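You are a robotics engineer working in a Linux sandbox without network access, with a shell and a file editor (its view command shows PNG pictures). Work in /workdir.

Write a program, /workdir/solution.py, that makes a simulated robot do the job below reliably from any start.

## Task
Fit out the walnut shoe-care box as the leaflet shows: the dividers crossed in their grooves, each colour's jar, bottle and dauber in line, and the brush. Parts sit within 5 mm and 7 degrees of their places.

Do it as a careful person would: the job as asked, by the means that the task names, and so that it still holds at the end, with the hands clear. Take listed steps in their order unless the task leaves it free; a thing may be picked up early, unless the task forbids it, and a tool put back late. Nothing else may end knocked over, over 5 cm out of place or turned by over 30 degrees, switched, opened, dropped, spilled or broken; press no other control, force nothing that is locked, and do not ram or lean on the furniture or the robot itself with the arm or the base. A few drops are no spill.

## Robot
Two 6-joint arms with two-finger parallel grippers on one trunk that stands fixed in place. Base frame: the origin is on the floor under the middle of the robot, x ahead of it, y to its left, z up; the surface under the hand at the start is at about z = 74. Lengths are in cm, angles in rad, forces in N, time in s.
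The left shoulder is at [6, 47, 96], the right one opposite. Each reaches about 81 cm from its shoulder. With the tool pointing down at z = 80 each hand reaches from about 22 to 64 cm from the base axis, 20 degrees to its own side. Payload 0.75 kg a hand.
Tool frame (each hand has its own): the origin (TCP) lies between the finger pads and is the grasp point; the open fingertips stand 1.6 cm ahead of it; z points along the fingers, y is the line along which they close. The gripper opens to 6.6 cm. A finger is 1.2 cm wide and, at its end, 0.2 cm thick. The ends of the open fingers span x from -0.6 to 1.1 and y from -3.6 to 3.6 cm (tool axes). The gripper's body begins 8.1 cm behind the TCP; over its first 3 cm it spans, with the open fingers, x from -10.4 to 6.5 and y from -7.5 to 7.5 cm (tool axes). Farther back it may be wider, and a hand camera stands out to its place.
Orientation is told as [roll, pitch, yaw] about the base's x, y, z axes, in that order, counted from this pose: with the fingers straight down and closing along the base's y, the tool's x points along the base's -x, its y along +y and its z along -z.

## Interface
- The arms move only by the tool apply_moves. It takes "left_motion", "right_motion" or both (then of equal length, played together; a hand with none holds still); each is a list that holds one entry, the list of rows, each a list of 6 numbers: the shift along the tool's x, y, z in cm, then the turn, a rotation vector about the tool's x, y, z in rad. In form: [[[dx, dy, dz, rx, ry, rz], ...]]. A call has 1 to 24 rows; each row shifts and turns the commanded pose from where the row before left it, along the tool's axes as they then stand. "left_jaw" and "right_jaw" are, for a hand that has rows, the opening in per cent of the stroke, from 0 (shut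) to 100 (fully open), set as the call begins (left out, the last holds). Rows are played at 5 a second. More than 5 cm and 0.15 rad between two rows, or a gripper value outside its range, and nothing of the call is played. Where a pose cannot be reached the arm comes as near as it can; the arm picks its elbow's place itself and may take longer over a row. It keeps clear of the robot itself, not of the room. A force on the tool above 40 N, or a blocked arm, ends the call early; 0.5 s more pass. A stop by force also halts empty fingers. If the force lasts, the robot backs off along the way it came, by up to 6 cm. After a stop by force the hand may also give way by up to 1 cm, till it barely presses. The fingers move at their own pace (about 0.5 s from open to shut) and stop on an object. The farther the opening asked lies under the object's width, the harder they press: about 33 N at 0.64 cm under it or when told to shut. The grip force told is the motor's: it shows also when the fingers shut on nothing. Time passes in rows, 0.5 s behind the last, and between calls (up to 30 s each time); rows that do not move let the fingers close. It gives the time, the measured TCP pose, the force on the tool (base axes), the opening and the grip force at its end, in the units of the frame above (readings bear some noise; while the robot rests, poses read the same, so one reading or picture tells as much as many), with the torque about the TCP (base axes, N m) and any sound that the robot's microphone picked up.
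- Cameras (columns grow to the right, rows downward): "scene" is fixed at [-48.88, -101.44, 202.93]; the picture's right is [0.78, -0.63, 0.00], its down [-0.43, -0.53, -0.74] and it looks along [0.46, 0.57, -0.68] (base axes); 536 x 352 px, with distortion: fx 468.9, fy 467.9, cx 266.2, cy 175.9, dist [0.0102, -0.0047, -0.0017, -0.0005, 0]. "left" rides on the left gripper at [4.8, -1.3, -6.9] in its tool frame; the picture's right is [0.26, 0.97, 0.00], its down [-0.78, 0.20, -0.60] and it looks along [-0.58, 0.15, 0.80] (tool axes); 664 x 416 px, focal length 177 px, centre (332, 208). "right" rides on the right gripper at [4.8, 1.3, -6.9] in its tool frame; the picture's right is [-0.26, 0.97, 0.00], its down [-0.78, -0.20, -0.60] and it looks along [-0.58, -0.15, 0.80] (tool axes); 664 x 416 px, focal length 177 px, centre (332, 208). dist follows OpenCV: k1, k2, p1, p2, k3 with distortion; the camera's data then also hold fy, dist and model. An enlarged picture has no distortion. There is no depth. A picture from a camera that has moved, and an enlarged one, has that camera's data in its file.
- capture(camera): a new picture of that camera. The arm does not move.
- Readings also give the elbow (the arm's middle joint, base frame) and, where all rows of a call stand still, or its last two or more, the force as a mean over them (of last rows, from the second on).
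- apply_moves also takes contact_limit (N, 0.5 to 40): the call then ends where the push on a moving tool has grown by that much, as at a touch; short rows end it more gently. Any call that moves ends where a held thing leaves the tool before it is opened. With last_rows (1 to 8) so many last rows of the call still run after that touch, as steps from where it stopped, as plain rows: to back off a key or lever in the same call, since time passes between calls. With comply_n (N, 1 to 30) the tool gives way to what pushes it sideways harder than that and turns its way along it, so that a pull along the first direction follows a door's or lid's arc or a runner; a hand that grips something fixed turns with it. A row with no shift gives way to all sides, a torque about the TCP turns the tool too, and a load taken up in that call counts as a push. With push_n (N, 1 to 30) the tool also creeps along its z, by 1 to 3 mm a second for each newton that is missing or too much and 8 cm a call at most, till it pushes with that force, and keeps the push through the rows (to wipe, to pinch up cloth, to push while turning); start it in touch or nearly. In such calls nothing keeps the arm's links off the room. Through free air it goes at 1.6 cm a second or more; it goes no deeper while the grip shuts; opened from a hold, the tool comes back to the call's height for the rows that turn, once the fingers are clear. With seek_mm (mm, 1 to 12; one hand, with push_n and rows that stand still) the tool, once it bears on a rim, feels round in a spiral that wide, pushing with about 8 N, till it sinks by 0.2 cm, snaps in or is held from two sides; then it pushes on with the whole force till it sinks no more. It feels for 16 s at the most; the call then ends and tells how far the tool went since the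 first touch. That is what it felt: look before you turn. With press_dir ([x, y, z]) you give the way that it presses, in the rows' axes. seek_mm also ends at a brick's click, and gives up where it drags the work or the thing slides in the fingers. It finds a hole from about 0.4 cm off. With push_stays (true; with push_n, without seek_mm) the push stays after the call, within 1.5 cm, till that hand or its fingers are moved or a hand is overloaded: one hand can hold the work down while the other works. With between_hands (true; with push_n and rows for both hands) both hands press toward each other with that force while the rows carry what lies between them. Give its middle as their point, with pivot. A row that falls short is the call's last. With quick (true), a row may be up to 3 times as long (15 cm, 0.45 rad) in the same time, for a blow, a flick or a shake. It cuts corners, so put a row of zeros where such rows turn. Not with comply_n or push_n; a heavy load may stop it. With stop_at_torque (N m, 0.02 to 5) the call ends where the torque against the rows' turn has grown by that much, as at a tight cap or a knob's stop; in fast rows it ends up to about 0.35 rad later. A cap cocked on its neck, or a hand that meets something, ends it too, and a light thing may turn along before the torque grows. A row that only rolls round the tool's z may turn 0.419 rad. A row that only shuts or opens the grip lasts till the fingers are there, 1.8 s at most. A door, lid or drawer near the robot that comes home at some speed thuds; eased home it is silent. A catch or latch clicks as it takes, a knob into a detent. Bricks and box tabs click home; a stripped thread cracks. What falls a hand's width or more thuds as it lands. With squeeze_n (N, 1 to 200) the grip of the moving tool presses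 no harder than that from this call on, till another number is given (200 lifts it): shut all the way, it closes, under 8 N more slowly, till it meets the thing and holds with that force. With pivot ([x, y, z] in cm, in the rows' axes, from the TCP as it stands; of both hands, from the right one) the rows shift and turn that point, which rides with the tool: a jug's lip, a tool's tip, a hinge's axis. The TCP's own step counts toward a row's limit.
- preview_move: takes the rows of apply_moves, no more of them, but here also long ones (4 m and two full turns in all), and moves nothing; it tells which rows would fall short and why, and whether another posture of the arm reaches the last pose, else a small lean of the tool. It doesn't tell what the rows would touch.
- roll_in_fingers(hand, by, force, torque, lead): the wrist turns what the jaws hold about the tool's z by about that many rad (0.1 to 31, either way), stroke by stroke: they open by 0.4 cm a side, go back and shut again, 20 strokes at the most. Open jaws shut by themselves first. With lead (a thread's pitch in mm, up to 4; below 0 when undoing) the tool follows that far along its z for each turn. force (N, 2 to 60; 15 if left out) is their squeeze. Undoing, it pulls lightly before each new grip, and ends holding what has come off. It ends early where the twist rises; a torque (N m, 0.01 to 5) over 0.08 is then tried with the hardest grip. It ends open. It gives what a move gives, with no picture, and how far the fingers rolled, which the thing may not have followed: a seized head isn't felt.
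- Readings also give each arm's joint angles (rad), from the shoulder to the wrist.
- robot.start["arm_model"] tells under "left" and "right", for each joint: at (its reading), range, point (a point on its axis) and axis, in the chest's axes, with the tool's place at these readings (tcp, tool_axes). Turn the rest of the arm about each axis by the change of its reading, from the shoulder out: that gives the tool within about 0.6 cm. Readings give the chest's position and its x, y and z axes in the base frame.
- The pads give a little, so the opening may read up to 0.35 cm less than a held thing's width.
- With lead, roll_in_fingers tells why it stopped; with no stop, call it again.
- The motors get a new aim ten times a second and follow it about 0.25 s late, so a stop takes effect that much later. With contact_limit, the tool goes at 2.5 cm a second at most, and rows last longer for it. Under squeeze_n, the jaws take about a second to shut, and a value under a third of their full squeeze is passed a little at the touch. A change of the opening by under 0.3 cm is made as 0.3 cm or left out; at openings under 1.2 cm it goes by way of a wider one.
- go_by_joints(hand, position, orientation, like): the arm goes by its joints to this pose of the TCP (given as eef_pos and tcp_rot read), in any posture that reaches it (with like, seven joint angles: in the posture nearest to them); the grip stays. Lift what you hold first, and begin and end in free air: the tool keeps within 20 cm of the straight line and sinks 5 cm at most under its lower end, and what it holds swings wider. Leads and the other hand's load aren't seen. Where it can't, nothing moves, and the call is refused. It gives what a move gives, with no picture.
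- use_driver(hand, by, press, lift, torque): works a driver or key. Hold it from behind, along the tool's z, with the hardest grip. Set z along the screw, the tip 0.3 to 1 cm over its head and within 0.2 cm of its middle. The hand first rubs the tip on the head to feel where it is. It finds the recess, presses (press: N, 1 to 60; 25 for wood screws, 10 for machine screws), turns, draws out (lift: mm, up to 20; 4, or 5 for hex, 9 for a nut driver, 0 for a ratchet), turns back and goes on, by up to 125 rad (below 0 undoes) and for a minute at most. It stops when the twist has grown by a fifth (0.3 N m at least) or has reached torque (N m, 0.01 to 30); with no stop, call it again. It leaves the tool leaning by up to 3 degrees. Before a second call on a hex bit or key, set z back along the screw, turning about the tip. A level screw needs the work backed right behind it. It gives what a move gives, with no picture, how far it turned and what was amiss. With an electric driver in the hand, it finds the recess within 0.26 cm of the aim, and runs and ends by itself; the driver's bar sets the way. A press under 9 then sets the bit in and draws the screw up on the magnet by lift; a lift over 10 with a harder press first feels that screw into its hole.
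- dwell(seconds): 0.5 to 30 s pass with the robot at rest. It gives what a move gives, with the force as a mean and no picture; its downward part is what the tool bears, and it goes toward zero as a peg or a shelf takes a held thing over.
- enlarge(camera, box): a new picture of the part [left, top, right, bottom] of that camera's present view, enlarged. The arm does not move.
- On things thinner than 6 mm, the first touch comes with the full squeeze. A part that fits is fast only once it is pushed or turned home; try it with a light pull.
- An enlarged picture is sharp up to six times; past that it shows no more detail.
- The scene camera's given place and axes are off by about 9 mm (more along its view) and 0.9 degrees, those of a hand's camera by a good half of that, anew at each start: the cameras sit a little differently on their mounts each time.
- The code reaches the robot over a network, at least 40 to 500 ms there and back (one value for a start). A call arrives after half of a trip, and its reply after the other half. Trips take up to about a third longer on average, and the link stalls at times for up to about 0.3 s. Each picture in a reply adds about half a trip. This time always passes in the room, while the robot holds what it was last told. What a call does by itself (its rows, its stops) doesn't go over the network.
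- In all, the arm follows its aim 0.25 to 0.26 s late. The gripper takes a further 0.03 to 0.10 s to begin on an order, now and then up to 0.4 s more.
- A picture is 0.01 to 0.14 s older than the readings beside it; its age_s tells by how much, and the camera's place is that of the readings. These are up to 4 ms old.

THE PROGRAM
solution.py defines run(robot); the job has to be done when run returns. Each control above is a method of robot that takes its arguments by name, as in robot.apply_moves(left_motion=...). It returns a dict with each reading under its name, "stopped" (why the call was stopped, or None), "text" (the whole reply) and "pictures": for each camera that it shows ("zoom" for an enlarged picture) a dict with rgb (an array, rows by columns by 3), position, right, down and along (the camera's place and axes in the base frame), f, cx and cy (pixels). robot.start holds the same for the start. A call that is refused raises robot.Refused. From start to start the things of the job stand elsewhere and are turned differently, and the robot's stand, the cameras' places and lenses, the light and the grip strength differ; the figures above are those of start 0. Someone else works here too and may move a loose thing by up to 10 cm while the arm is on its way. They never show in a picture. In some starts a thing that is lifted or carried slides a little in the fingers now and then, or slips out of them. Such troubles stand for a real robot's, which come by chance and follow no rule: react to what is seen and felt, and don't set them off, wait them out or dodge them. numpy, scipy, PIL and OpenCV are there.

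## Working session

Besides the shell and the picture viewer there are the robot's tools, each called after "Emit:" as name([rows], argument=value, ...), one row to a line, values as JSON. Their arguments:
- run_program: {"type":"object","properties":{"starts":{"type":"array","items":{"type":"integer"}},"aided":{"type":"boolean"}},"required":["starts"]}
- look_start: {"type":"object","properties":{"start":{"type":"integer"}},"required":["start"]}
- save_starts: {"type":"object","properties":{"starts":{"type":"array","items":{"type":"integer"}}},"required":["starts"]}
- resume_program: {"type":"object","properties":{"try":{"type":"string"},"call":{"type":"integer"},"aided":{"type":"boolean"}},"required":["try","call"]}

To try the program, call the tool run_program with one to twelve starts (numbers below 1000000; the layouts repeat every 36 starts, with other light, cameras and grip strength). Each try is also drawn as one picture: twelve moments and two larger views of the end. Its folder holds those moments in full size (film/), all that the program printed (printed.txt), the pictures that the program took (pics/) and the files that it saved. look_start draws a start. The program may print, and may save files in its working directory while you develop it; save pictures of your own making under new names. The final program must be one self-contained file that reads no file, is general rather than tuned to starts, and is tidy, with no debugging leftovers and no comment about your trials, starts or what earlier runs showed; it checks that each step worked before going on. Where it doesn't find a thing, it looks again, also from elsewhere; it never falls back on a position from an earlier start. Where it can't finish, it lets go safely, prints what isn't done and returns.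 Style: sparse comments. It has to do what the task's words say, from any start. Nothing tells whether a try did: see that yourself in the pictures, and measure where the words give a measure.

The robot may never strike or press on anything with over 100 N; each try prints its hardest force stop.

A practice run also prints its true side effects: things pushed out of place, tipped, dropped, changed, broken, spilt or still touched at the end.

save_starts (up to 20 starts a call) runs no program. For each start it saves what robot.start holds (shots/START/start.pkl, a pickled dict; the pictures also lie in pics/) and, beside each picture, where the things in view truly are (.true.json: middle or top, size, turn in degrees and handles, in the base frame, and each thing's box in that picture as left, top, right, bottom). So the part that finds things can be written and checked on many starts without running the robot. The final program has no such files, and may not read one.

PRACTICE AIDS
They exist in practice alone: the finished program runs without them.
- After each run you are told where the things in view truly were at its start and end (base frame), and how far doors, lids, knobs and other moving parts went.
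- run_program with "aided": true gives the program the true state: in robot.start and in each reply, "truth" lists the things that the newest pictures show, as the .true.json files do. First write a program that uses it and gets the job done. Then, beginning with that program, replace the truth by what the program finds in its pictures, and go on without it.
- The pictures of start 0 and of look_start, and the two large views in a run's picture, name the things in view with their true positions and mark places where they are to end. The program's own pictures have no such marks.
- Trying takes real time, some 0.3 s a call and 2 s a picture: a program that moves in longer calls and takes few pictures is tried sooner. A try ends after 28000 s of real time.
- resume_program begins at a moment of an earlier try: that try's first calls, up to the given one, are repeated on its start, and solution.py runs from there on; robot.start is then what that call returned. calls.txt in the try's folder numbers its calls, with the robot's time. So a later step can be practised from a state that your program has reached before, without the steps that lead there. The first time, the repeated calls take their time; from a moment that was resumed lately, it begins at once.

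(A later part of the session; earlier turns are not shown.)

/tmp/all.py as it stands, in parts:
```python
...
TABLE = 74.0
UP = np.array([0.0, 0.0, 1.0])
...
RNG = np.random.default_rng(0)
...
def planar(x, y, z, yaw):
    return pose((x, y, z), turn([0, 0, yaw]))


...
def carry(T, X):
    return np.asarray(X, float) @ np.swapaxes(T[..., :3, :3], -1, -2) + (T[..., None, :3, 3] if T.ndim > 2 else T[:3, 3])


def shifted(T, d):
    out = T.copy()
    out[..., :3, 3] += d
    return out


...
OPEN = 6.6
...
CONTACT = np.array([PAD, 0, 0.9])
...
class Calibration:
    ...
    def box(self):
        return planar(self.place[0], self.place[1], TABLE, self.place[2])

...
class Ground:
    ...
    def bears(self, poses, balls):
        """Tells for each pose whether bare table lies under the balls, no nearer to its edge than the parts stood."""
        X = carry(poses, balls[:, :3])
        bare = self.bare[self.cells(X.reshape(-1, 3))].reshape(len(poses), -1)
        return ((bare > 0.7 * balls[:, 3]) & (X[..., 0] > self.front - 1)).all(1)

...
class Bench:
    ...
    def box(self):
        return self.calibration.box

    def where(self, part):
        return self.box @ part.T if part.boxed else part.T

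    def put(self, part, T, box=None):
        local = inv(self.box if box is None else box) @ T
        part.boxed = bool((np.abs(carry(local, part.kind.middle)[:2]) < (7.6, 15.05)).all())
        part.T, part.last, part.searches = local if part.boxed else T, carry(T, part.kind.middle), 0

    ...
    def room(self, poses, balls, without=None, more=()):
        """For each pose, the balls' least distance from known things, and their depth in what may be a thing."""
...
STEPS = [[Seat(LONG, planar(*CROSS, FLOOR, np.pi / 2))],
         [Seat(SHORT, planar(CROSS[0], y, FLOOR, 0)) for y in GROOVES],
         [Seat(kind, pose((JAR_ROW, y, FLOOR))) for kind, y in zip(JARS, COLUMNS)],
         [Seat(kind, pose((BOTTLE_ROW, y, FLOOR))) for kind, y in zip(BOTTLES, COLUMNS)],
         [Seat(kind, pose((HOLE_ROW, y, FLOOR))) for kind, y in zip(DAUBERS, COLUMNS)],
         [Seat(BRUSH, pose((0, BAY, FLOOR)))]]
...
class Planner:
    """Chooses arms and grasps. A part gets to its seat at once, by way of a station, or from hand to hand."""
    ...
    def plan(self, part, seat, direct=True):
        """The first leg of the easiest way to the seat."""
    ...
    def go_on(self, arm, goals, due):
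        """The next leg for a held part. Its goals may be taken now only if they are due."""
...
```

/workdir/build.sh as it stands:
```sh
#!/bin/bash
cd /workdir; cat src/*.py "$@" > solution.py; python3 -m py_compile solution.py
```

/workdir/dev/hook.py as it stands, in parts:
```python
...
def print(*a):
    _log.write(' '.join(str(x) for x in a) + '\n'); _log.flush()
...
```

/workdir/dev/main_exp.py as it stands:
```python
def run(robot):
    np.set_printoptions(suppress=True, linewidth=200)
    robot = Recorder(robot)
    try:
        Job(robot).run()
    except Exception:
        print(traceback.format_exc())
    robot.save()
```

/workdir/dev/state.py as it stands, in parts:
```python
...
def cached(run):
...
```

```bash
cd /workdir && cat src/c_vision.py; cat dev/state.py dev/t30.py dev/ed.py dev/judge.py
```

```text
# ---------------------------------------------------------------- pictures and fitting

TABLE_COLOUR = np.array([135.0, 145.0, 152.0])
# Shades of each material beside a table of the colour above, the first two as lit from the top, and the leeway of their hue.
SHADES = {
    "walnut": ([(116, 94, 85), (90, 72, 64), (60, 46, 38), (37, 29, 21), (27, 20, 12)], 0.075),
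    "felt": ([(45, 71, 56), (36, 58, 45), (24, 42, 31)], 0.08),
    "pine": ([(235, 219, 185), (195, 177, 143), (132, 113, 85), (100, 82, 57), (78, 61, 39)], 0.055),
    "beech": ([(217, 175, 117), (184, 145, 94), (129, 98, 60), (85, 62, 36)], 0.055),
    "red": ([(157, 64, 72), (142, 47, 55), (110, 35, 40), (78, 20, 22), (80, 38, 33), (58, 28, 30)], 0.1),
    "brown": ([(154, 107, 81), (140, 89, 57), (112, 70, 42), (78, 48, 26), (55, 40, 30)], 0.07),
    "blue": ([(72, 96, 170), (53, 77, 149), (38, 57, 112), (24, 37, 74), (42, 44, 62)], 0.09),
    "black": ([(68, 72, 78), (51, 52, 56), (30, 31, 32), (15, 13, 12), (38, 33, 26)], 0.06),
    "white": ([(241, 252, 261), (210, 222, 230), (155, 158, 161), (120, 121, 121)], 0.045),
    "label": ([(160, 160, 157), (126, 125, 121), (98, 96, 92)], 0.03),
    "table": ([(140, 150, 157), (118, 127, 133), (92, 98, 102)], 0.04),
    "finger": ([(38, 39, 41), (20, 21, 22), (8, 8, 8)], 0.12),
}


def hue_space(rgb):
    c = np.log(np.asarray(rgb, np.float32) + 20)
    return np.stack([c[..., 0] - c[..., 1], c[..., 2] - c[..., 1], c.mean(-1)], -1)


HUE_LOW, HUE_STEP, HUE_BINS = np.float32([-0.9, -0.9, 3.0]), np.float32([0.0125, 0.0125, 0.07]), (170, 140, 42)


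@functools.lru_cache(None)
def palette(material):
    """How much each bin of the hue space looks like a material, from 0 to 255."""
    if material.endswith(" labelled"):
        return np.maximum(palette(material.split()[0]), palette("label"))
    shades, leeway = SHADES[material.split()[0]]
    shades, range_ = (shades[:2], 0.16) if material.endswith(" top") else (shades, 0.22)
    axes = np.ix_(*[low + step * np.arange(n) for low, step, n in zip(HUE_LOW, HUE_STEP, HUE_BINS)])
    distances = (sum(np.float32((axis - s) / w) ** 2 for axis, s, w in zip(axes, shade, (leeway, leeway, range_))) for shade in hue_space(shades))
    return np.uint8(255.5 / (1 + (functools.reduce(np.minimum, distances) / 4) ** 2)).ravel()


def sample(image, uv):
    uv = np.ascontiguousarray(uv, np.float32)
    flat = uv.reshape(-1, 2)
    padded = np.zeros((-(-len(flat) // 512) * 512, 2), np.float32)
    padded[:len(flat)] = flat
    out = cv2.remap(image, padded.reshape(-1, 512, 2), None, cv2.INTER_LINEAR, borderMode=cv2.BORDER_CONSTANT)
    return out.reshape(-1, *image.shape[2:])[:len(flat)].reshape(uv.shape[:-1] + image.shape[2:])


def table_colour(rgb, free, leeway):
    """The commonest greyish colour of a picture."""
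    pixels = cv2.blur(rgb, (3, 3))[::3, ::3][free[::3, ::3] > 0]
    d = hue_space(pixels) - hue_space(TABLE_COLOUR)
    fair = (np.abs(d[:, :2]).max(1) < leeway) & (np.abs(d[:, 2]) < 0.5)
    if fair.sum() < 300:
        return None
    pixels, d = pixels[fair], d[fair] / (0.025, 0.025, 0.15)
    seeds = d[::max(1, len(d) // 150)]
    weights = np.exp(-0.5 * ((d[None, ::4] - seeds[:, None]) ** 2).sum(-1))
    best = weights[weights.sum(1).argmax()]
    return best @ pixels[::4] / best.sum()


class View:
    """A picture, colour-balanced, with the camera's pose and the parts that the fingers leave free."""

    def __init__(self, picture, camera, gain, covers=()):
        self.camera, self.f = camera, picture["f"]
        self.centre = np.array([picture["cx"], picture["cy"]]) - 0.5
        rgb = picture["rgb"][:int(self.centre[1] + 0.85 * self.f) + 3]
        self.rgb = cv2.GaussianBlur(rgb.astype(np.float32), (0, 0), 0.6) * np.float32(gain)
        self.free = np.zeros(rgb.shape[:2], np.uint8)
        self.free[3:-3, 3:-3] = 255
        for points in covers:
            local = self.local(points)
            local[:, 2] = np.maximum(local[:, 2], 0.3)
            hull = cv2.convexHull((self.centre + self.f * local[:, :2] / local[:, 2:]).astype(np.int32))
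            cv2.fillConvexPoly(self.free, hull, 0)

    @property
    def eye(self):
        return self.camera[:3, 3]

    def local(self, X):
        return (X - self.eye) @ self.camera[:3, :3]

    def project(self, X):
        c = self.local(X)
        return np.where(c[..., 2:] > 0.5, self.centre + self.f * c[..., :2] / np.maximum(c[..., 2:], 0.5), -1e4)

    def sees(self, X):
        return sample(self.free, self.project(X)) > 252

    def bins(self):
        bins = np.rint((hue_space(self.rgb) - HUE_LOW) / HUE_STEP).astype(np.int32)
        return np.ravel_multi_index(np.moveaxis(bins, -1, 0), HUE_BINS, mode="clip").astype(np.int32)

    def likeness(self, material):
        return palette(material).take(self.bins)


class Edges:
    """The model's edges in one view, with the picture's evidence along each edge point's normal."""

    def __init__(self, view, shape, T, freedom, reach, blockers, most):
        E = shape.edges(carry(inv(T), view.eye), T[2, :3])
        X = carry(T, E[:, :3])
        keep = view.sees(X)
        for other, where in blockers:
            back = inv(where)
            keep &= ~other.hides(carry(back, X), carry(back, view.eye), -0.02)
        self.share = keep.mean() if len(keep) else 0.0
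        keep = np.flatnonzero(keep)
        keep = keep[np.linspace(0, len(keep) - 1, min(most, len(keep))).astype(int)]
        E, X = E[keep], X[keep]
        self.count = len(X)
        if not self.count:
            return
        uv = view.project(X)
        along = unit(view.project(X + 0.01 * E[:, 3:6] @ T[:3, :3].T) - uv)
        normal = along[:, ::-1] * (1, -1)
        inward = view.project(X + 0.01 * E[:, 6:9] @ T[:3, :3].T) - uv
        normal *= np.where((normal * inward).sum(1) > 0, -1, 1)[:, None]
        moved = view.project(X[:, None] + 0.01 * freedom.flow(X))
        self.slope = ((moved - uv[:, None]) * normal[:, None]).sum(-1) / 0.01
        self.pixel = view.local(X)[:, 2] / view.f
        self.points, self.uv, self.normal = X, uv, normal
        half = int(np.clip(reach * np.percentile(np.linalg.norm(self.slope, axis=1), 90), 4, 90)) + 3
        self.offsets = np.arange(-half, half + 1.0)
        line = uv[:, None] + normal[:, None] * self.offsets[:, None]
        profile = sum(sample(view.rgb, line + along[:, None] * k) for k in (-1.2, 0, 1.2)) / 3
        step = np.linalg.norm(np.roll(profile, -1, 1) - np.roll(profile, 1, 1), axis=2)
        before, after = np.roll(step, 1, 1), np.roll(step, -1, 1)
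        peak = (step > before) & (step >= after) & (np.roll(sample(view.free, line), -1, 1) > 252)
        peak[:, :2] = peak[:, -2:] = False
        self.exact = self.offsets + 0.5 * (before - after) / np.minimum(before - 2 * step + after, -1e-6) * peak
        contrast = (step / (profile.mean(2) + 35)) ** 2
        inside = np.zeros_like(step)
        for m in np.unique(E[:, 9]).astype(int):
            rows = E[:, 9] == m
            inside[rows] = sample(view.likeness(MATERIALS[m]), line[rows]) / 255
        inner, outer = np.maximum(np.roll(inside, 1, 1), np.roll(inside, 2, 1)), np.roll(inside, -2, 1)
        self.weight = peak * contrast / (contrast + 0.015) * inner * (1 - 0.3 * outer)

    def votes(self, blur):
        spread = np.exp(-0.5 * (np.arange(-int(3 * blur) - 1, int(3 * blur) + 2) / blur) ** 2)
        return np.minimum(cv2.filter2D(self.weight.astype(np.float32), -1, spread[None], borderType=cv2.BORDER_CONSTANT),
                          cv2.dilate(self.weight.astype(np.float32), np.ones((1, 2 * int(2 * blur) + 3))))

    def match(self, a, width):
        d = self.exact - (self.slope @ a)[:, None]
        fit = self.weight * np.exp(-0.5 * (d / width) ** 2)
        k = np.arange(self.count), fit.argmax(1)
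        return d[k], fit[k]


class Fit:
    def __init__(self, motion, score, count, share, information):
        self.motion, self.score, self.count, self.share, self.information = motion, score, count, share, information


def search(sets, size, samples=1500):
    """Coarse alignment: a shrinking cloud of trial motions votes on the edge evidence."""
    cloud = RNG.normal(size=(samples, size)) * 1.1
    total = sum(e.count for e in sets)
    for _ in range(7):
        spread = np.linalg.cholesky(np.cov(cloud.T).reshape(size, size) + 1e-8 * np.eye(size))
        score = -0.004 * (cloud ** 2).sum(1)
        for e in sets:
            blur = max(0.9, 0.22 * np.median(np.linalg.norm(e.slope @ spread, axis=1)))
            at = np.clip(np.rint(cloud @ e.slope.T - e.offsets[0]).astype(int), 0, len(e.offsets) - 1)
            score += e.votes(blur)[np.arange(e.count), at].sum(1) / total
        elite = cloud[np.argsort(-score)[:samples // 25]]
        jitter = np.linalg.cholesky(np.cov(elite.T).reshape(size, size) + 1e-8 * np.eye(size))
        cloud = elite[RNG.integers(len(elite), size=samples)] + 0.5 * RNG.normal(size=(samples, size)) @ jitter.T
        cloud[0] = elite[0]
    return cloud[0]


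def fit(sights, freedom, blockers=(), coarse=True):
    """Moves the shapes in sights, a list of (view, shape, pose), as one body onto the pictures' edges."""
    size = freedom.basis.shape[1]
    a = np.zeros(size)

    def gather(reach, most):
        D = freedom.motion(a)
        here = Freedom(carry(D, freedom.centre), freedom.basis)
        sets = [Edges(view, shape, D @ T, here, reach, blockers, most) for view, shape, T in sights]
        return [e for e in sets if e.count]

    for reach in ((3.0, 1.0) if coarse else ()):
        sets = gather(reach, max(60, 260 // len(sights)))
        if sum(e.count for e in sets) < 8:
            return Fit(np.eye(4), 0.0, 0, 0.0, np.eye(size))
        for e in sets:
            e.slope *= reach / 3
        a = a + search(sets, size) * reach / 3
    for widths in ((2.5, 2.0, 1.5, 1.5), (1.5, 1.2, 1.0, 1.0)):
        sets = gather(0.3, 900)
        if sum(e.count for e in sets) < 8:
            return Fit(np.eye(4), 0.0, 0, 0.0, np.eye(size))
        step = np.zeros(size)
        for width in widths:
            H, g, found = np.eye(size), -(a + step), 0.0
            for e in sets:
                d, w = e.match(step, width * np.maximum(1, 0.035 / e.pixel)[:, None])
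                found += w.sum()
                w = w / (1.0 + (0.05 / e.pixel) ** 2)
                H += e.slope.T @ (e.slope * w[:, None])
                g += e.slope.T @ (w * d)
            step = step + np.linalg.solve(H, g)
        a = a + step
    count = sum(e.count for e in sets)
    return Fit(freedom.motion(a), found / count, count, max(e.share for e in sets), H)
from lib import *
import io,contextlib
class Fake:
    def __init__(self,start): self.start=start
class Replay:
    """Gives the recorded replies in order."""
    def __init__(self,R): self.start,self.calls,self.i=R['start'],R['calls'],0
    def __getattr__(self,name):
        def call(**k):
            n,_,r=self.calls[self.i]; self.i+=1; assert n==name,(n,name,self.i)
            r=dict(r); r['pictures']={c:dict(p,rgb=cv2.imdecode(p['rgb'],1)) for c,p in r['pictures'].items()}
            return r
        return call
def surveyed(run):
    """The bench after the survey of a recorded run, from its pictures."""
    R=pickle.load(open(glob.glob(f'/workdir/runs/{run}')[0]+'/rec.pkl','rb'))
    b=Bench(Fake(R['start'])); takes={h:[] for h in HANDS}; order=[]
    for n,k,r in R['calls']:
        if n=='apply_moves': b.arms['right_motion' in k].note(r)
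        if n=='capture' and len(order)<20:
            h=k['camera']; a=b.arms[HANDS.index(h)]; p=r['pictures'][h]
            takes[h].append((dict(p,rgb=cv2.imdecode(p['rgb'],1)),a.now,a.opening)); order.append(h)
    with contextlib.redirect_stdout(io.StringIO()):
        shots=[]
        for a in b.arms:
            learn_camera(a,takes[a.hand][:6]); shots+=[Shot(a,*k) for k in takes[a.hand]]
        b.find_box(shots)
        for v in shots: v.refresh()
        chart=Chart(shots); b.ground=Ground(chart,b.box)
        for p in b.parts: b.find(p,chart,p.kind.rests[:1])
    b.racks=[(p.kind.rack,shifted(p.T,(0,0,TABLE-p.T[2,3]))) for p in b.parts if p.T is not None and p.kind.rack]
    b.ground.explain(b.things())
    return b
def cached(run):
    f=f'/workdir/dev/cache/{run}.pkl'
    if not glob.glob(f):
        b=surveyed(run)
        pickle.dump(dict(start={k:v for k,v in b.robot.start.items()},place=b.calibration.place,parts=[p.T for p in b.parts],ground=b.ground.__dict__,errors=[a.error for a in b.arms]),open(f,'wb'))
    S=pickle.load(open(f,'rb')); b=Bench(Fake(S['start'])); b.calibration.place=S['place']
    for a,e in zip(b.arms,S['errors']): a.error=e
    for p,T in zip(b.parts,S['parts']):
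        if T is not None: b.put(p,T)
    b.racks=[(p.kind.rack,shifted(p.T,(0,0,TABLE-p.T[2,3]))) for p in b.parts if p.T is not None and p.kind.rack]
    b.ground=Ground.__new__(Ground); b.ground.__dict__.update(S['ground'])
    return b
from state import *
def show(leg):
    g=leg.grasp; nm=leg.part.kind.name.split()
    return f"{nm[0][:3]}{nm[-1][0].upper()}{leg.arm.hand[0]}{np.degrees(np.arcsin(g[0,2])):.0f}"+(f"c{np.degrees(np.arcsin(g[2,1])):.0f}" if abs(g[2,1])>.01 else '')+f":{leg.cost:.0f}"+(('>box' if leg.seat.boxed else '>tab') if leg.relay else '')
def whole(b,limit=5):
    P=Planner(b); out=[]
    for seats in STEPS:
        seats=list(seats); n=0
        while seats and n<12:
            n+=1
            leg=P.next_leg(seats)
            if leg is not None and leg.seat is None: out.append('SPARE '+show(leg)); break
            if leg is None: out.append('FAIL:'+','.join(x.kind.name for x in seats)); break
            if leg.cost>limit or leg.relay: out.append(show(leg))
            b.put(leg.part,b.where(leg.seat))
            if not leg.relay: leg.part.seat=leg.seat; seats.remove(leg.seat)
    return out
if __name__=='__main__':
  for run in sys.argv[1:]:
    t=time.time(); b=cached(run); o=whole(b); print(run,f'{time.time()-t:.0f}s',' '.join(o))
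def sub(f,a,b,n=1):
    s=open(f).read(); assert s.count(a)>=1,(f,a); s=s.replace(a,b) if n==0 else s.replace(a,b,n); open(f,'w').write(s)
A,S,V,D,W,B,P,J=['/workdir/src/'+n+'.py' for n in 'a_geometry b_shapes c_vision d_arm e_world f_bench g_plan h_job'.split()]
"""Summary of runs: mishaps from the log, and (aided) the truth at the end."""
import sys,glob,re,pickle,numpy as np
SEATS={'long divider':[(-1.1,2.75,2.7)],'short divider':[(-1.1,y,2.7) for y in (8.55,2.75,-3.05)],'buffing brush':[(0,-11.85,3.5)]}
for c,y in zip(('black','brown','red','blue'),(11.45,5.65,-0.15,-5.95)):
    SEATS[c+' polish jar']=[(-4,y,3.65)]; SEATS[c+' tint bottle']=[(1.8,y,5.2)]; SEATS[c+' dauber']=[(6.2,y,6.2)]
def key(d): return [int(x) for x in re.findall(r'\d+',d)]
for d in sorted(sum([glob.glob('/workdir/runs/'+a) for a in sys.argv[1:]],[]),key=key):
    L=open(d+'/log.txt').read().splitlines()
    print('==',d.split('/')[-1],'|',([""]+[l for l in L if l.strip()])[-1][:100])
    for i,l in enumerate(L):
        if re.search('MISHAP|STOP|MISSING|UNSEATED|Error',l) or (l.startswith('   find') and i>60 and not re.search(r' 1 \d',l)): print('   ',i+1,l.strip()[:130])
    if not glob.glob(d+"/rec.pkl"): continue
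    R=pickle.load(open(d+'/rec.pkl','rb')); last={}
    for n,k,r in R['calls']:
        for t in r.get('truth',[]): last[t['name']]=t
    if last:
        b=last['walnut shoe-care box']; a=np.radians(b['yaw']+90); out=[]
        for n,S in SEATS.items():
            if n in last:
                v=np.array(last[n]['centre'])-[*b['centre'][:2],74]; v=np.array([v[0]*np.cos(a)+v[1]*np.sin(a),-v[0]*np.sin(a)+v[1]*np.cos(a),v[2]])
                e=min(np.linalg.norm(v-s) for s in S); out.append((round(e,2),n,last[n]['tilt']))
        print('    worst',[(float(e),n,t) for e,n,t in sorted(out)[-2:]],'max tilt',max(t for e,n,t in out),len(out))
```

```bash
cd /workdir && ./build.sh dev/hook.py dev/main_exp.py && ls dev/cache && cat dev/lib.py && ls runs | tail -12 && cat > dev/t34.py <<'EOF'
from t30 import *
# offline: parts lying in odd ways, spare grasps and handovers
def hold(b,leg):
    arm=leg.arm; T=b.where(leg.part)@leg.turns[0]
    arm.held,arm.grips,leg.part.T=(leg.part,leg.grasp),leg.grips,None
    arm.opening=leg.grips.width; arm.jaw=0
def chain(b,P,part,seat):
    t=time.time(); P.known={}; leg=P.plan(part,seat); out=[]
    if not np.isfinite(leg.cost): return 'NO PLAN'
    out.append(('SPARE ' if leg.seat is None else '')+show2(leg))
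    if leg.seat is not None: return out,round(time.time()-t,1)
    hold(b,leg); arm=leg.arm
    for _ in range(4):
        leg=P.go_on(arm,[seat],True)
        if not np.isfinite(leg.cost): out.append('ABANDON'); break
        if leg.arm is arm: out.append('place '+show2(leg)); break
        out.append('hand '+show2(leg)+str(leg.seat.T[:3,3].round())+str(leg.seat.T[2,:3].round(1)))
        arm.held=None; arm.opening=6.6; arm.jaw=OPEN; arm=leg.arm; arm.held,arm.grips=(part,leg.grasp),leg.grips; arm.opening=leg.grips.width; arm.jaw=0
    arm.held=None; arm.opening=6.6; arm.jaw=OPEN
    return out,round(time.time()-t,1)
def show2(leg):
    g=leg.grasp
    return f"{leg.arm.hand[0]} ax{g[:3,2].round(1)} at{carry(g,CONTACT).round(1)} c{leg.cost:.1f}"+(' relay' if leg.relay else '')+(' S' if leg.grips is leg.part.kind.spare else '')
if __name__=='__main__':
  b=cached(sys.argv[1]); P=Planner(b)
  print(b.box[:3,3].round(1), b.ground.front)
  for part,seat in ((b.parts[0],STEPS[0][0]),(b.parts[1],STEPS[1][0]),(b.parts[4],STEPS[3][0]),(b.parts[8],STEPS[2][0]),(b.parts[12],STEPS[4][0]),(b.parts[16],STEPS[5][0])):
    kind=part.kind; keep=b.where(part)
    rest=[r for r in kind.rests if not r.boxed and r.tilt==0.04][-1]
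    for k in range(3):
        for _ in range(500):
            T=planar(RNG.uniform(28,58),RNG.uniform(-30,30),TABLE,RNG.uniform(0,6.28))@rest.T
            if b.room(shifted(T,3*UP)[None],kind.balls,part)[0][0]>1.0 and b.ground.bears(T[None],kind.balls)[0]: break
        b.put(part,T)
        print(kind.name,carry(T,kind.middle).round(1),T[:3,2].round(1),chain(b,P,part,seat))
    b.put(part,keep)
EOF
cd dev && python3 t34.py $(ls cache | head -1 | sed 's/.pkl//')
```

```text
019_start6.pkl
020_start10.pkl
021_start0.pkl
021_start11.pkl
021_start14.pkl
021_start5.pkl
021_start8.pkl
022_start12.pkl
022_start13.pkl
022_start15.pkl
022_start16.pkl
022_start19.pkl
022_start23.pkl
022_start3.pkl
022_start7.pkl
import glob,sys,pickle,time,json
_src=''.join(open(f).read() for f in sorted(glob.glob('/workdir/src/*.py')))
open('/tmp/all.py','w').write(_src)
exec(compile(_src,'/tmp/all.py','exec'))
sys.path.insert(0,'/workdir/dev')
from sheet import sheet
np.set_printoptions(suppress=True,precision=3,linewidth=190)
def camT(p): return pose(p['position'],Rotation.from_matrix(np.array([p['right'],p['down'],p['along']]).T).as_matrix())
def rd(r,h): return pose(r[h+'_eef_pos'],Rotation.from_euler('xyz',r[h+'_tcp_rot']).as_matrix()@DOWN_TOOL)
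def draw(view,items,scale=2,crop=None):
    im=np.clip(view.rgb[...,::-1],0,255).astype(np.uint8).copy()
    im[view.free<.5]//=2
    im=cv2.resize(im,None,fx=scale,fy=scale,interpolation=cv2.INTER_CUBIC)
    allu=[]
    for it in items:
        shape,T=it[:2]; col=it[2] if len(it)>2 else (0,255,255)
        E=shape.edges(carry(inv(T),view.eye),T[2,:3]); u=(view.project(carry(T,E[:,:3]))+.5)*scale
        allu.append(u)
        for x,y in u.astype(int):
            if 0<=x<im.shape[1] and 0<=y<im.shape[0]: im[y,x]=col; im[y-1,x]=col
    if crop is not None:
        u=np.concatenate(allu); u=u[u[:,0]>-1000]; c=np.median(u,0) if len(u) else np.zeros(2)
        w,h=crop; x=int(np.clip(c[0]-w/2,0,max(0,im.shape[1]-w))); y=int(np.clip(c[1]-h/2,0,max(0,im.shape[0]-h)))
        im=im[y:y+h,x:x+w]
    return im
021_start7
021_start8
022_start12
022_start13
022_start15
022_start16
022_start17
022_start19
022_start20
022_start23
022_start3
022_start7
[52.3  1.4 74. ] 35.063741739338695
long divider [55.7 15.9 74.3] [0.6 0.8 0. ] NO PLAN
long divider [ 28.7 -17.5  74.3] [1.  0.3 0. ] (['SPARE r ax[ 0. -1. -0.] at[3.5 0.5 1.7] c13.8 S', 'hand l ax[ 0.4  0.  -0.9] at[-2.9  0.   2.8] c14.4[41. -0. 88.][-0.4  0.5  0.7]', 'place l ax[ 0.4  0.  -0.9] at[-2.9  0.   2.8] c0.3'], 0.6)
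long divider [37.8  8.7 74.3] [-1.   0.1  0. ] (['SPARE r ax[ 0.3  0.9 -0. ] at[-3.7 -0.6  1.7] c13.8 S', 'hand l ax[ 0.4  0.  -0.9] at[-2.9  0.   2.8] c14.2[41. -0. 95.][ 0.2 -0.6  0.8]', 'place l ax[ 0.4  0.  -0.9] at[-2.9  0.   2.8] c0.3'], 0.6)
short divider [55.2 29.3 74.3] [ 0.3 -1.   0. ] (['SPARE l ax[ 0.  1. -0.] at[-3.5 -0.5  1.7] c14.5 S', 'hand r ax[ 0.1  0.  -1. ] at[-2.9  0.   2.8] c18.2[31.  1. 88.][ 0.1 -0.9  0.5]', 'place r ax[ 0.1  0.  -1. ] at[-2.9  0.   2.8] c4.5 relay'], 0.7)
short divider [39.5 22.  74.3] [-0.9  0.4  0. ] (['SPARE l ax[ 0. -1. -0.] at[3.5 0.5 1.7] c14.0 S', 'hand r ax[ 0.1  0.  -1. ] at[-2.9  0.   2.8] c18.2[40.  1. 95.][-0.1  0.7  0.7]', 'place r ax[ 0.1  0.  -1. ] at[-2.9  0.   2.8] c4.5 relay'], 0.7)
short divider [40.5 20.9 74.3] [-0.9  0.3  0. ] (['SPARE l ax[ 0.2 -1.  -0. ] at[3.4 0.6 1.7] c14.2 S', 'hand r ax[ 0.1  0.  -1. ] at[-2.9  0.   2.8] c18.1[40.  1. 95.][-0.2  0.7  0.7]', 'place r ax[ 0.1  0.  -1. ] at[-2.9  0.   2.8] c4.5 relay'], 0.7)
black bottle [ 40.3 -10.6  76.2] [0.7 0.7 0. ] (['SPARE r ax[ 1.  0. -0.] at[-0.  0.  3.] c12.0 S', 'hand l ax[ 0.3  0.  -1. ] at[-0.   0.   7.4] c13.2[29. -2. 87.][-0.9  0.3  0.4]', 'place l ax[ 0.3  0.  -1. ] at[-0.   0.   7.4] c0.1'], 1.6)
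black bottle [39.7 19.5 76.2] [-1.  -0.1  0. ] (['l ax[ 0.7  0.  -0.7] at[-0.   0.   7.4] c2.9'], 0.0)
black bottle [40.2 -9.7 76.2] [-0.5 -0.9  0. ] (['r ax[-0.9  0.  -0.4] at[0.  0.  7.4] c7.0 relay'], 0.3)
black jar [55.4 27.7 76.3] [-0.3  1.   0. ] (['l ax[-0.9  0.  -0.5] at[0.  0.  4.8] c2.4'], 0.0)
black jar [37.1 18.4 76.3] [-0.6 -0.8  0. ] (['l ax[ 0.8  0.  -0.6] at[-0.   0.   4.8] c1.5'], 0.0)
black jar [40.6 -2.9 76.3] [-0.6 -0.8  0. ] (['SPARE r ax[-0.9  0.  -0.5] at[0.  0.  1.3] c16.2 S', 'hand l ax[ 0.3  0.  -1. ] at[-0.   0.   4.8] c13.1[40. -1. 86.][0.3 0.  1. ]', 'place l ax[ 0.3  0.  -1. ] at[-0.   0.   4.8] c0.1'], 1.6)
black dauber [38.8 21.4 75.1] [0.6 0.8 0. ] (['SPARE l ax[ 1.  0. -0.] at[-0.2  0.   2.2] c12.2 S', 'hand r ax[-0.9  0.  -0.5] at[0.  0.  9.3] c21.3[33.  5. 88.][-0.9  0.4  0.3]', 'place r ax[-0.9  0.  -0.5] at[0.  0.  9.3] c7.5 relay'], 0.7)
black dauber [39.3 20.1 75.1] [1.  0.2 0. ] (['SPARE l ax[ 1.   0.  -0.3] at[-0.2  0.   5.5] c12.1 S', 'hand r ax[-0.7  0.  -0.7] at[0.  0.  9.3] c21.5[42.  4. 87.][-0.8  0.4  0.5]', 'place r ax[-0.7  0.  -0.7] at[0.  0.  9.3] c7.7 relay'], 0.5)
black dauber [ 51.7 -20.3  75.1] [0.9 0.3 0. ] (['SPARE r ax[0.9 0.  0.5] at[-0.2  0.   2.1] c22.7 S', 'hand l ax[ 0.5  0.  -0.8] at[-0.   0.   9.3] c13.5[37. -5. 89.][-1.  0.  0.]', 'place l ax[ 0.5  0.  -0.8] at[-0.   0.   9.3] c0.3'], 0.9)
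brush [40.4 21.  76. ] [ 1.  -0.3  0. ] (['SPARE l ax[ 0.  1. -0.] at[ 3.  -0.   2.5] c12.4 S', 'hand r ax[ 0.1  0.  -1. ] at[-2.5  0.   4.3] c15.7[41.  1. 87.][-0.2 -0.5  0.9]', 'place r ax[ 0.1  0.  -1. ] at[-2.5  0.   4.3] c1.6'], 1.5)
brush [38.8 18.6 76. ] [-0.6  0.8  0. ] (['SPARE l ax[ 0.  1. -0.] at[ 3.  -0.   2.5] c12.4 S', 'hand r ax[ 0.1  0.  -1. ] at[-2.5  0.   4.3] c15.7[41.  1. 87.][-0.2 -0.5  0.9]', 'place r ax[ 0.1  0.  -1. ] at[-2.5  0.   4.3] c1.6'], 1.4)
brush [47.9  0.4 76. ] [ 1.  -0.2  0. ] (['SPARE r ax[ 0.3 -0.9 -0. ] at[-3.   0.   2.5] c13.4 S', 'hand l ax[ 0.3  0.  -1. ] at[-2.5  0.   4.2] c19.6[30. -1. 88.][-0.2  0.8  0.5]', 'place l ax[ 0.3  0.  -1. ] at[-2.5  0.   4.2] c6.0 relay'], 1.7)
```

Emit:
run_program(starts=[15,3,7,16,23,12,13,26], aided=true)

```text
start 15: the program ran to its end; ended at 1419 s after 623 calls; force stops 0; side effects: none; picture: runs/023_start15/film.png
truly, at the start (base frame, cm): walnut shoe-care box middle [53.9, 7.0, 76.2], turned -89.0 degrees; long divider middle [37.3, 9.1, 76.5], turned -70.0 degrees; short divider middle [39.3, -12.8, 76.5], turned -6.0 degrees; short divider middle [38.9, -17.0, 76.5], turned -6.0 degrees; short divider middle [38.4, -21.2, 76.5], turned -6.0 degrees; black polish jar middle [55.3, 38.2, 76.6], turned 174.0 degrees; black tint bottle middle [69.9, 13.9, 78.2], turned -153.0 degrees; black dauber middle [69.3, -23.6, 79.8], turned -85.0 degrees; brown polish jar middle [46.8, 37.4, 76.6], turned -24.0 degrees; brown tint bottle middle [37.8, 46.6, 78.2], turned -4.0 degrees; brown dauber middle [61.0, -24.4, 79.8], turned -85.0 degrees; red polish jar middle [72.9, 39.4, 76.6], turned -104.0 degrees; red tint bottle middle [34.5, 35.1, 78.2], turned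 119.0 degrees; red dauber middle [56.8, -24.8, 79.8], turned -85.0 degrees; blue polish jar middle [45.1, 27.9, 76.6], turned 74.0 degrees; blue tint bottle middle [63.6, 29.0, 78.2], turned 147.0 degrees
truly, at the end (base frame, cm): walnut shoe-care box middle [53.9, 7.0, 76.2], turned -89.0 degrees; long divider middle [52.7, 9.7, 76.7], turned -89.0 degrees; short divider middle [52.7, 9.7, 76.7], turned -179.0 degrees; short divider middle [52.6, 15.6, 76.7], turned -179.0 degrees; short divider middle [52.9, 4.0, 76.7], turned -179.0 degrees; black polish jar middle [49.7, 18.4, 77.6], turned 145.0 degrees; black tint bottle middle [55.5, 18.5, 79.2], turned -90.0 degrees; black dauber middle [58.3, -0.9, 79.1], turned -17.0 degrees; brown polish jar middle [50.0, 12.5, 77.6], turned -35.0 degrees; brown tint bottle middle [55.7, 12.5, 79.2], turned 41.0 degrees; brown dauber middle [60.0, 12.8, 80.2], turned -97.0 degrees; red polish jar middle [50.0, 6.6, 77.6], turned -175.0 degrees; red tint bottle middle [55.9, 6.7, 79.2], turned -163.0 degrees; red dauber middle [60.1, 6.9, 80.2], turned -9.0 degrees; blue polish jar middle [50.1, 0.9, 77.6], turned 0.0 degrees; blue tint bottle middle [55.8, 1.3, 79.2], turned 88.0 degrees

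start 3: the program ran to its end; ended at 952 s after 458 calls; force stops 0; side effects: none; picture: runs/023_start3/film.png
truly, at the start (base frame, cm): walnut shoe-care box middle [51.3, -3.5, 76.2], turned -94.0 degrees; long divider middle [34.4, -1.5, 76.5], turned -74.0 degrees; short divider middle [35.2, -27.1, 76.5], turned -2.0 degrees; short divider middle [35.0, -31.3, 76.5], turned -2.0 degrees; short divider middle [34.8, -35.5, 76.5], turned -2.0 degrees; black polish jar middle [63.9, 27.3, 76.6], turned -67.0 degrees; black tint bottle middle [39.3, 30.8, 78.2], turned 70.0 degrees; black dauber middle [58.1, -32.1, 79.8], turned -87.0 degrees; brown polish jar middle [31.1, 39.5, 76.6], turned 3.0 degrees; brown tint bottle middle [56.0, 25.0, 78.2], turned -87.0 degrees; brown dauber middle [49.7, -32.5, 79.8], turned -87.0 degrees; red polish jar middle [55.8, 17.8, 76.6], turned -90.0 degrees; red tint bottle middle [32.3, 19.4, 78.2], turned -157.0 degrees; red dauber middle [45.5, -32.7, 79.8], turned -87.0 degrees; blue polish jar middle [45.1, 18.1, 76.6], turned -40.0 degrees; blue tint bottle middle [46.9, 26.1, 78.2], turned -84.0 degrees
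truly, at the end (base frame, cm): walnut shoe-care box middle [51.2, -3.5, 76.2], turned -93.0 degrees; long divider middle [50.3, -0.7, 76.7], turned -93.0 degrees; short divider middle [49.9, -6.5, 76.7], turned -3.0 degrees; short divider middle [50.2, -0.7, 76.7], turned -4.0 degrees; short divider middle [50.6, 5.1, 76.7], turned 177.0 degrees; black polish jar middle [47.9, 7.9, 77.6], turned -171.0 degrees; black tint bottle middle [53.8, 7.8, 79.2], turned 127.0 degrees; brown polish jar middle [47.6, 2.4, 77.6], turned 89.0 degrees; brown tint bottle middle [53.4, 1.8, 79.2], turned -76.0 degrees; red polish jar middle [47.4, -3.4, 77.6], turned -151.0 degrees; red tint bottle middle [53.1, -3.9, 79.2], turned -26.0 degrees; blue polish jar middle [47.1, -9.3, 77.6], turned -148.0 degrees; blue tint bottle middle [52.5, -9.5, 79.2], turned 2.0 degrees; blue dauber middle [57.0, -9.9, 80.2], turned -91.0 degrees; buffing brush middle [50.4, -15.4, 77.5], turned -94.0 degrees; yellow leather sample middle [37.0, -43.3, 75.8], turned -90.0 degrees

start 7: the program ran to its end; ended at 720 s after 361 calls; force stops 0; side effects: none; picture: runs/023_start7/film.png
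truly, at the start (base frame, cm): walnut shoe-care box middle [49.5, -2.4, 76.2], turned -87.0 degrees; long divider middle [33.4, -6.3, 76.5], turned -102.0 degrees; short divider middle [38.9, -23.7, 76.5], turned -21.0 degrees; short divider middle [37.4, -27.7, 76.5], turned -21.0 degrees; short divider middle [35.9, -31.6, 76.5], turned -21.0 degrees; black polish jar middle [52.4, 20.3, 76.6], turned -84.0 degrees; black tint bottle middle [41.1, 30.1, 78.2], turned 111.0 degrees; black dauber middle [61.1, -35.0, 79.8], turned -88.0 degrees; brown polish jar middle [30.8, 13.5, 76.6], turned -79.0 degrees; brown tint bottle middle [51.5, 30.2, 78.2], turned 159.0 degrees; brown dauber middle [52.7, -35.3, 79.8], turned -88.0 degrees; red polish jar middle [62.9, -5.3, 76.6], turned 168.0 degrees; red tint bottle middle [62.6, 20.5, 78.2], turned 61.0 degrees; red dauber middle [48.5, -35.5, 79.8], turned -88.0 degrees; blue polish jar middle [44.8, 18.3, 76.6], turned -48.0 degrees; blue tint bottle middle [32.1, 25.1, 78.2], turned 96.0 degrees
truly, at the end (base frame, cm): walnut shoe-care box middle [48.3, -4.2, 76.2], turned -88.0 degrees; long divider middle [58.4, -21.9, 74.3], turned 31.0 degrees; short divider middle [38.9, -23.7, 76.5], turned -21.0 degrees; short divider middle [37.4, -27.7, 76.5], turned -21.0 degrees; short divider middle [35.9, -31.6, 76.5], turned -21.0 degrees; black polish jar middle [52.4, 20.3, 76.6], turned -84.0 degrees; black tint bottle middle [41.1, 30.1, 78.2], turned 111.0 degrees; black dauber middle [61.1, -35.0, 79.8], turned -88.0 degrees; brown polish jar middle [30.8, 13.5, 76.6], turned -79.0 degrees; brown tint bottle middle [51.5, 30.2, 78.2], turned 159.0 degrees; brown dauber middle [52.7, -35.3, 79.8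], turned -88.0 degrees; red polish jar middle [61.5, 0.7, 76.6], turned 129.0 degrees; red tint bottle middle [62.6, 20.5, 78.2], turned 61.0 degrees; red dauber middle [48.5, -35.5, 79.8], turned -88.0 degrees; blue polish jar middle [44.8, 18.3, 76.6], turned -48.0 degrees; blue tint bottle middle [32.1, 25.1, 78.2], turned 96.0 degrees

start 16: the program ran to its end; ended at 957 s after 482 calls; force stops 0; side effects: none; picture: runs/023_start16/film.png
truly, at the start (base frame, cm): walnut shoe-care box middle [51.7, -3.1, 76.2], turned -90.0 degrees; long divider middle [36.2, -6.4, 76.5], turned -88.0 degrees; short divider middle [34.9, -25.1, 76.5], turned 3.0 degrees; short divider middle [35.1, -29.3, 76.5], turned 3.0 degrees; short divider middle [35.3, -33.5, 76.5], turned 3.0 degrees; black polish jar middle [65.4, 32.5, 76.6], turned -130.0 degrees; black tint bottle middle [48.3, 25.4, 78.2], turned -53.0 degrees; black dauber middle [58.0, -31.8, 79.8], turned -75.0 degrees; brown polish jar middle [30.2, 17.3, 76.6], turned -69.0 degrees; brown tint bottle middle [58.1, 26.3, 78.2], turned 92.0 degrees; brown dauber middle [49.9, -34.0, 79.8], turned -75.0 degrees; red polish jar middle [59.5, 18.2, 76.6], turned 140.0 degrees; red tint bottle middle [37.6, 13.5, 78.2], turned -169.0 degrees; red dauber middle [45.8, -35.2, 79.8], turned -75.0 degrees; blue polish jar middle [45.1, 17.1, 76.6], turned 78.0 degrees; blue tint bottle middle [31.7, 28.6, 78.2], turned 118.0 degrees
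truly, at the end (base frame, cm): walnut shoe-care box middle [51.6, -3.2, 76.2], turned -90.0 degrees; long divider middle [50.6, -0.4, 76.7], turned -90.0 degrees; short divider middle [50.6, -6.2, 76.7], turned -180.0 degrees; short divider middle [50.6, -0.4, 76.7], turned -180.0 degrees; short divider middle [50.5, 5.4, 76.7], turned -180.0 degrees; black polish jar middle [47.7, 8.1, 77.6], turned -160.0 degrees; black tint bottle middle [53.3, 8.3, 79.2], turned -98.0 degrees; black dauber middle [57.8, 8.4, 80.2], turned 17.0 degrees; brown polish jar middle [47.8, 2.3, 77.6], turned -129.0 degrees; brown tint bottle middle [53.5, 2.4, 79.2], turned 48.0 degrees; brown dauber middle [57.9, 2.6, 80.2], turned 34.0 degrees; red polish jar middle [47.7, -3.3, 77.6], turned 81.0 degrees; red tint bottle middle [53.5, -3.1, 79.2], turned 166.0 degrees; red dauber middle [57.8, -3.3, 80.2], turned 58.0 degrees; blue polish jar middle [47.9, -9.3, 77.6], turned -15.0 degrees; blue tint bottle middle [53.5, -9.2, 79.2], turned -32.0 degrees

start 23: the program ran to its end; ended at 1066 s after 531 calls; force stops 0; side effects: none; picture: runs/023_start23/film.png
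truly, at the start (base frame, cm): walnut shoe-care box middle [52.1, 1.1, 76.2], turned -89.0 degrees; long divider middle [38.4, -1.0, 76.5], turned -85.0 degrees; short divider middle [43.3, -18.1, 76.5], turned -4.0 degrees; short divider middle [43.0, -22.3, 76.5], turned -4.0 degrees; short divider middle [42.7, -26.5, 76.5], turned -4.0 degrees; black polish jar middle [54.3, 22.3, 76.6], turned 153.0 degrees; black tint bottle middle [41.8, 30.5, 78.2], turned -90.0 degrees; black dauber middle [68.0, -27.4, 79.8], turned -82.0 degrees; brown polish jar middle [36.3, 20.7, 76.6], turned 57.0 degrees; brown tint bottle middle [65.4, 34.1, 78.2], turned 47.0 degrees; brown dauber middle [59.7, -28.5, 79.8], turned -82.0 degrees; red polish jar middle [66.4, 23.8, 76.6], turned -67.0 degrees; red tint bottle middle [51.2, 35.5, 78.2], turned -99.0 degrees; red dauber middle [55.5, -29.1, 79.8], turned -82.0 degrees; blue polish jar middle [44.6, 23.1, 76.6], turned -63.0 degrees; blue tint bottle middle [64.0, 14.8, 78.2], turned -176.0 degrees
truly, at the end (base frame, cm): walnut shoe-care box middle [52.1, 0.8, 76.2], turned -89.0 degrees; long divider middle [50.9, 3.6, 76.7], turned -89.0 degrees; short divider middle [50.9, 3.6, 76.7], turned 1.0 degrees; short divider middle [51.0, -2.2, 76.7], turned -179.0 degrees; short divider middle [50.8, 9.3, 76.7], turned -179.0 degrees; black polish jar middle [48.1, 12.2, 77.6], turned 154.0 degrees; black tint bottle middle [53.6, 12.3, 79.2], turned -134.0 degrees; black dauber middle [58.1, 12.3, 80.2], turned -7.0 degrees; brown polish jar middle [48.1, 6.3, 77.6], turned -2.0 degrees; brown tint bottle middle [53.7, 6.6, 79.2], turned 18.0 degrees; brown dauber middle [58.1, 6.5, 80.2], turned -141.0 degrees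; red polish jar middle [48.2, 0.7, 77.6], turned -81.0 degrees; red tint bottle middle [54.0, 0.7, 79.2], turned 126.0 degrees; red dauber middle [58.3, 0.8, 80.2], turned -157.0 degrees; blue polish jar middle [48.5, -5.4, 77.6], turned -180.0 degrees; blue tint bottle middle [54.1, -5.0, 79.2], turned 140.0 degrees

start 12: the program ran to its end; ended at 894 s after 447 calls; force stops 0; side effects: none; picture: runs/023_start12/film.png
truly, at the start (base frame, cm): walnut shoe-care box middle [42.9, -3.7, 76.2], turned -86.0 degrees; long divider middle [27.1, -4.4, 76.5], turned -105.0 degrees; short divider middle [35.8, -26.6, 76.5], turned -35.0 degrees; short divider middle [33.4, -30.0, 76.5], turned -35.0 degrees; short divider middle [30.9, -33.5, 76.5], turned -35.0 degrees; black polish jar middle [44.0, 22.6, 76.6], turned -99.0 degrees; black tint bottle middle [34.0, 29.9, 78.2], turned 93.0 degrees; black dauber middle [59.0, -31.4, 79.8], turned -81.0 degrees; brown polish jar middle [26.1, 13.6, 76.6], turned 104.0 degrees; brown tint bottle middle [58.9, 30.1, 78.2], turned 69.0 degrees; brown dauber middle [50.7, -32.8, 79.8], turned -81.0 degrees; red polish jar middle [57.6, 11.8, 76.6], turned 143.0 degrees; red tint bottle middle [25.7, 29.0, 78.2], turned -122.0 degrees; red dauber middle [46.5, -33.4, 79.8], turned -81.0 degrees; blue polish jar middle [33.8, 19.4, 76.6], turned -76.0 degrees; blue tint bottle middle [51.3, 25.6, 78.2], turned -78.0 degrees
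truly, at the end (base frame, cm): walnut shoe-care box middle [42.9, -3.8, 76.2], turned -86.0 degrees; long divider middle [41.6, -1.1, 76.7], turned -86.0 degrees; short divider middle [42.0, -6.8, 76.7], turned 4.0 degrees; short divider middle [41.6, -1.0, 76.7], turned 4.0 degrees; short divider middle [41.2, 4.7, 76.7], turned 4.0 degrees; black polish jar middle [38.3, 7.2, 77.6], turned -124.0 degrees; black tint bottle middle [44.0, 8.0, 79.2], turned 112.0 degrees; black dauber middle [48.4, 8.1, 80.2], turned -106.0 degrees; brown polish jar middle [38.7, 1.4, 77.6], turned 153.0 degrees; brown tint bottle middle [44.4, 2.1, 79.2], turned 28.0 degrees; brown dauber middle [48.6, 2.2, 80.2], turned 43.0 degrees; red polish jar middle [39.0, -4.3, 77.6], turned 118.0 degrees; red tint bottle middle [44.8, -3.9, 79.2], turned -28.0 degrees; red dauber middle [49.1, -3.4, 80.2], turned -1.0 degrees; blue polish jar middle [39.5, -10.1, 77.6], turned 34.0 degrees; blue tint bottle middle [45.2, -9.7, 79.2], turned -13.0 degrees

start 13: the program ran to its end; ended at 1203 s after 559 calls; force stops 0; side effects: none; picture: runs/023_start13/film.png
truly, at the start (base frame, cm): walnut shoe-care box middle [46.2, 9.8, 76.2], turned -91.0 degrees; long divider middle [31.0, 10.3, 76.5], turned -86.0 degrees; short divider middle [36.8, -16.6, 76.5], turned -10.0 degrees; short divider middle [36.1, -20.7, 76.5], turned -10.0 degrees; short divider middle [35.3, -24.9, 76.5], turned -10.0 degrees; black polish jar middle [64.8, 17.7, 76.6], turned -153.0 degrees; black tint bottle middle [40.9, 39.5, 78.2], turned 76.0 degrees; black dauber middle [59.2, -25.1, 79.8], turned -94.0 degrees; brown polish jar middle [30.5, 27.5, 76.6], turned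 -85.0 degrees; brown tint bottle middle [61.5, 47.1, 78.2], turned 114.0 degrees; brown dauber middle [50.8, -24.4, 79.8], turned -94.0 degrees; red polish jar middle [61.7, 9.6, 76.6], turned -57.0 degrees; red tint bottle middle [30.8, 35.5, 78.2], turned 53.0 degrees; red dauber middle [46.6, -24.1, 79.8], turned -94.0 degrees; blue polish jar middle [63.6, 25.5, 76.6], turned 66.0 degrees; blue tint bottle middle [49.5, 33.5, 78.2], turned -115.0 degrees
truly, at the end (base frame, cm): walnut shoe-care box middle [46.4, 9.8, 76.2], turned -91.0 degrees; long divider middle [45.3, 12.5, 76.7], turned -91.0 degrees; short divider middle [45.2, 6.7, 76.7], turned 179.0 degrees; short divider middle [45.3, 12.5, 76.7], turned 179.0 degrees; short divider middle [45.4, 18.3, 76.7], turned 179.0 degrees; black polish jar middle [42.7, 21.3, 77.6], turned -79.0 degrees; black tint bottle middle [48.4, 21.1, 79.2], turned 60.0 degrees; black dauber middle [52.9, 21.0, 80.2], turned -95.0 degrees; brown polish jar middle [42.6, 15.3, 77.6], turned -86.0 degrees; brown tint bottle middle [48.4, 15.4, 79.2], turned 83.0 degrees; brown dauber middle [52.7, 15.3, 80.2], turned -5.0 degrees; red polish jar middle [42.6, 9.7, 77.6], turned -27.0 degrees; red tint bottle middle [48.1, 9.5, 79.2], turned -23.0 degrees; red dauber middle [52.6, 9.5, 80.2], turned 40.0 degrees; blue polish jar middle [42.4, 3.7, 77.6], turned 6.0 degrees; blue tint bottle middle [48.4, 3.5, 79.2], turned -175.0 degrees

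start 26: the program ran to its end; ended at 1019 s after 551 calls; force stops 0; side effects: none; picture: runs/023_start26/film.png
truly, at the start (base frame, cm): walnut shoe-care box middle [51.4, -9.9, 76.2], turned -93.0 degrees; long divider middle [36.1, -5.8, 76.5], turned -99.0 degrees; short divider middle [40.1, -31.0, 76.5], turned 8.0 degrees; short divider middle [40.7, -35.2, 76.5], turned 8.0 degrees; short divider middle [41.3, -39.4, 76.5], turned 8.0 degrees; black polish jar middle [66.6, -12.1, 76.6], turned -129.0 degrees; black tint bottle middle [57.9, 10.4, 78.2], turned 103.0 degrees; black dauber middle [74.7, -36.3, 79.8], turned -72.0 degrees; brown polish jar middle [36.8, 13.6, 76.6], turned -144.0 degrees; brown tint bottle middle [66.5, -3.5, 78.2], turned -126.0 degrees; brown dauber middle [66.7, -38.8, 79.8], turned -72.0 degrees; red polish jar middle [57.8, 17.8, 76.6], turned -8.0 degrees; red tint bottle middle [43.5, 25.3, 78.2], turned -138.0 degrees; red dauber middle [62.7, -40.1, 79.8], turned -72.0 degrees; blue polish jar middle [45.6, 10.5, 76.6], turned -67.0 degrees; blue tint bottle middle [72.4, 30.1, 78.2], turned 86.0 degrees
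truly, at the end (base frame, cm): walnut shoe-care box middle [51.4, -9.9, 76.2], turned -92.0 degrees; long divider middle [50.4, -7.1, 76.7], turned -92.0 degrees; short divider middle [50.2, -12.8, 76.7], turned -2.0 degrees; short divider middle [50.4, -7.1, 76.7], turned -2.0 degrees; short divider middle [50.7, -1.3, 76.7], turned 178.0 degrees; black polish jar middle [48.0, 1.8, 77.6], turned -71.0 degrees; black tint bottle middle [53.7, 1.3, 79.2], turned 85.0 degrees; black dauber middle [58.1, 1.3, 80.2], turned -14.0 degrees; brown polish jar middle [47.7, -4.0, 77.6], turned 123.0 degrees; brown tint bottle middle [53.5, -4.3, 79.2], turned -69.0 degrees; brown dauber middle [57.8, -4.6, 80.2], turned -57.0 degrees; red polish jar middle [47.4, -10.1, 77.6], turned 35.0 degrees; red tint bottle middle [53.1, -10.1, 79.2], turned 69.0 degrees; red dauber middle [57.5, -10.2, 80.2], turned -42.0 degrees; blue polish jar middle [46.9, -15.5, 77.6], turned -9.0 degrees; blue tint bottle middle [53.2, -15.8, 79.2], turned 112.0 degrees
```

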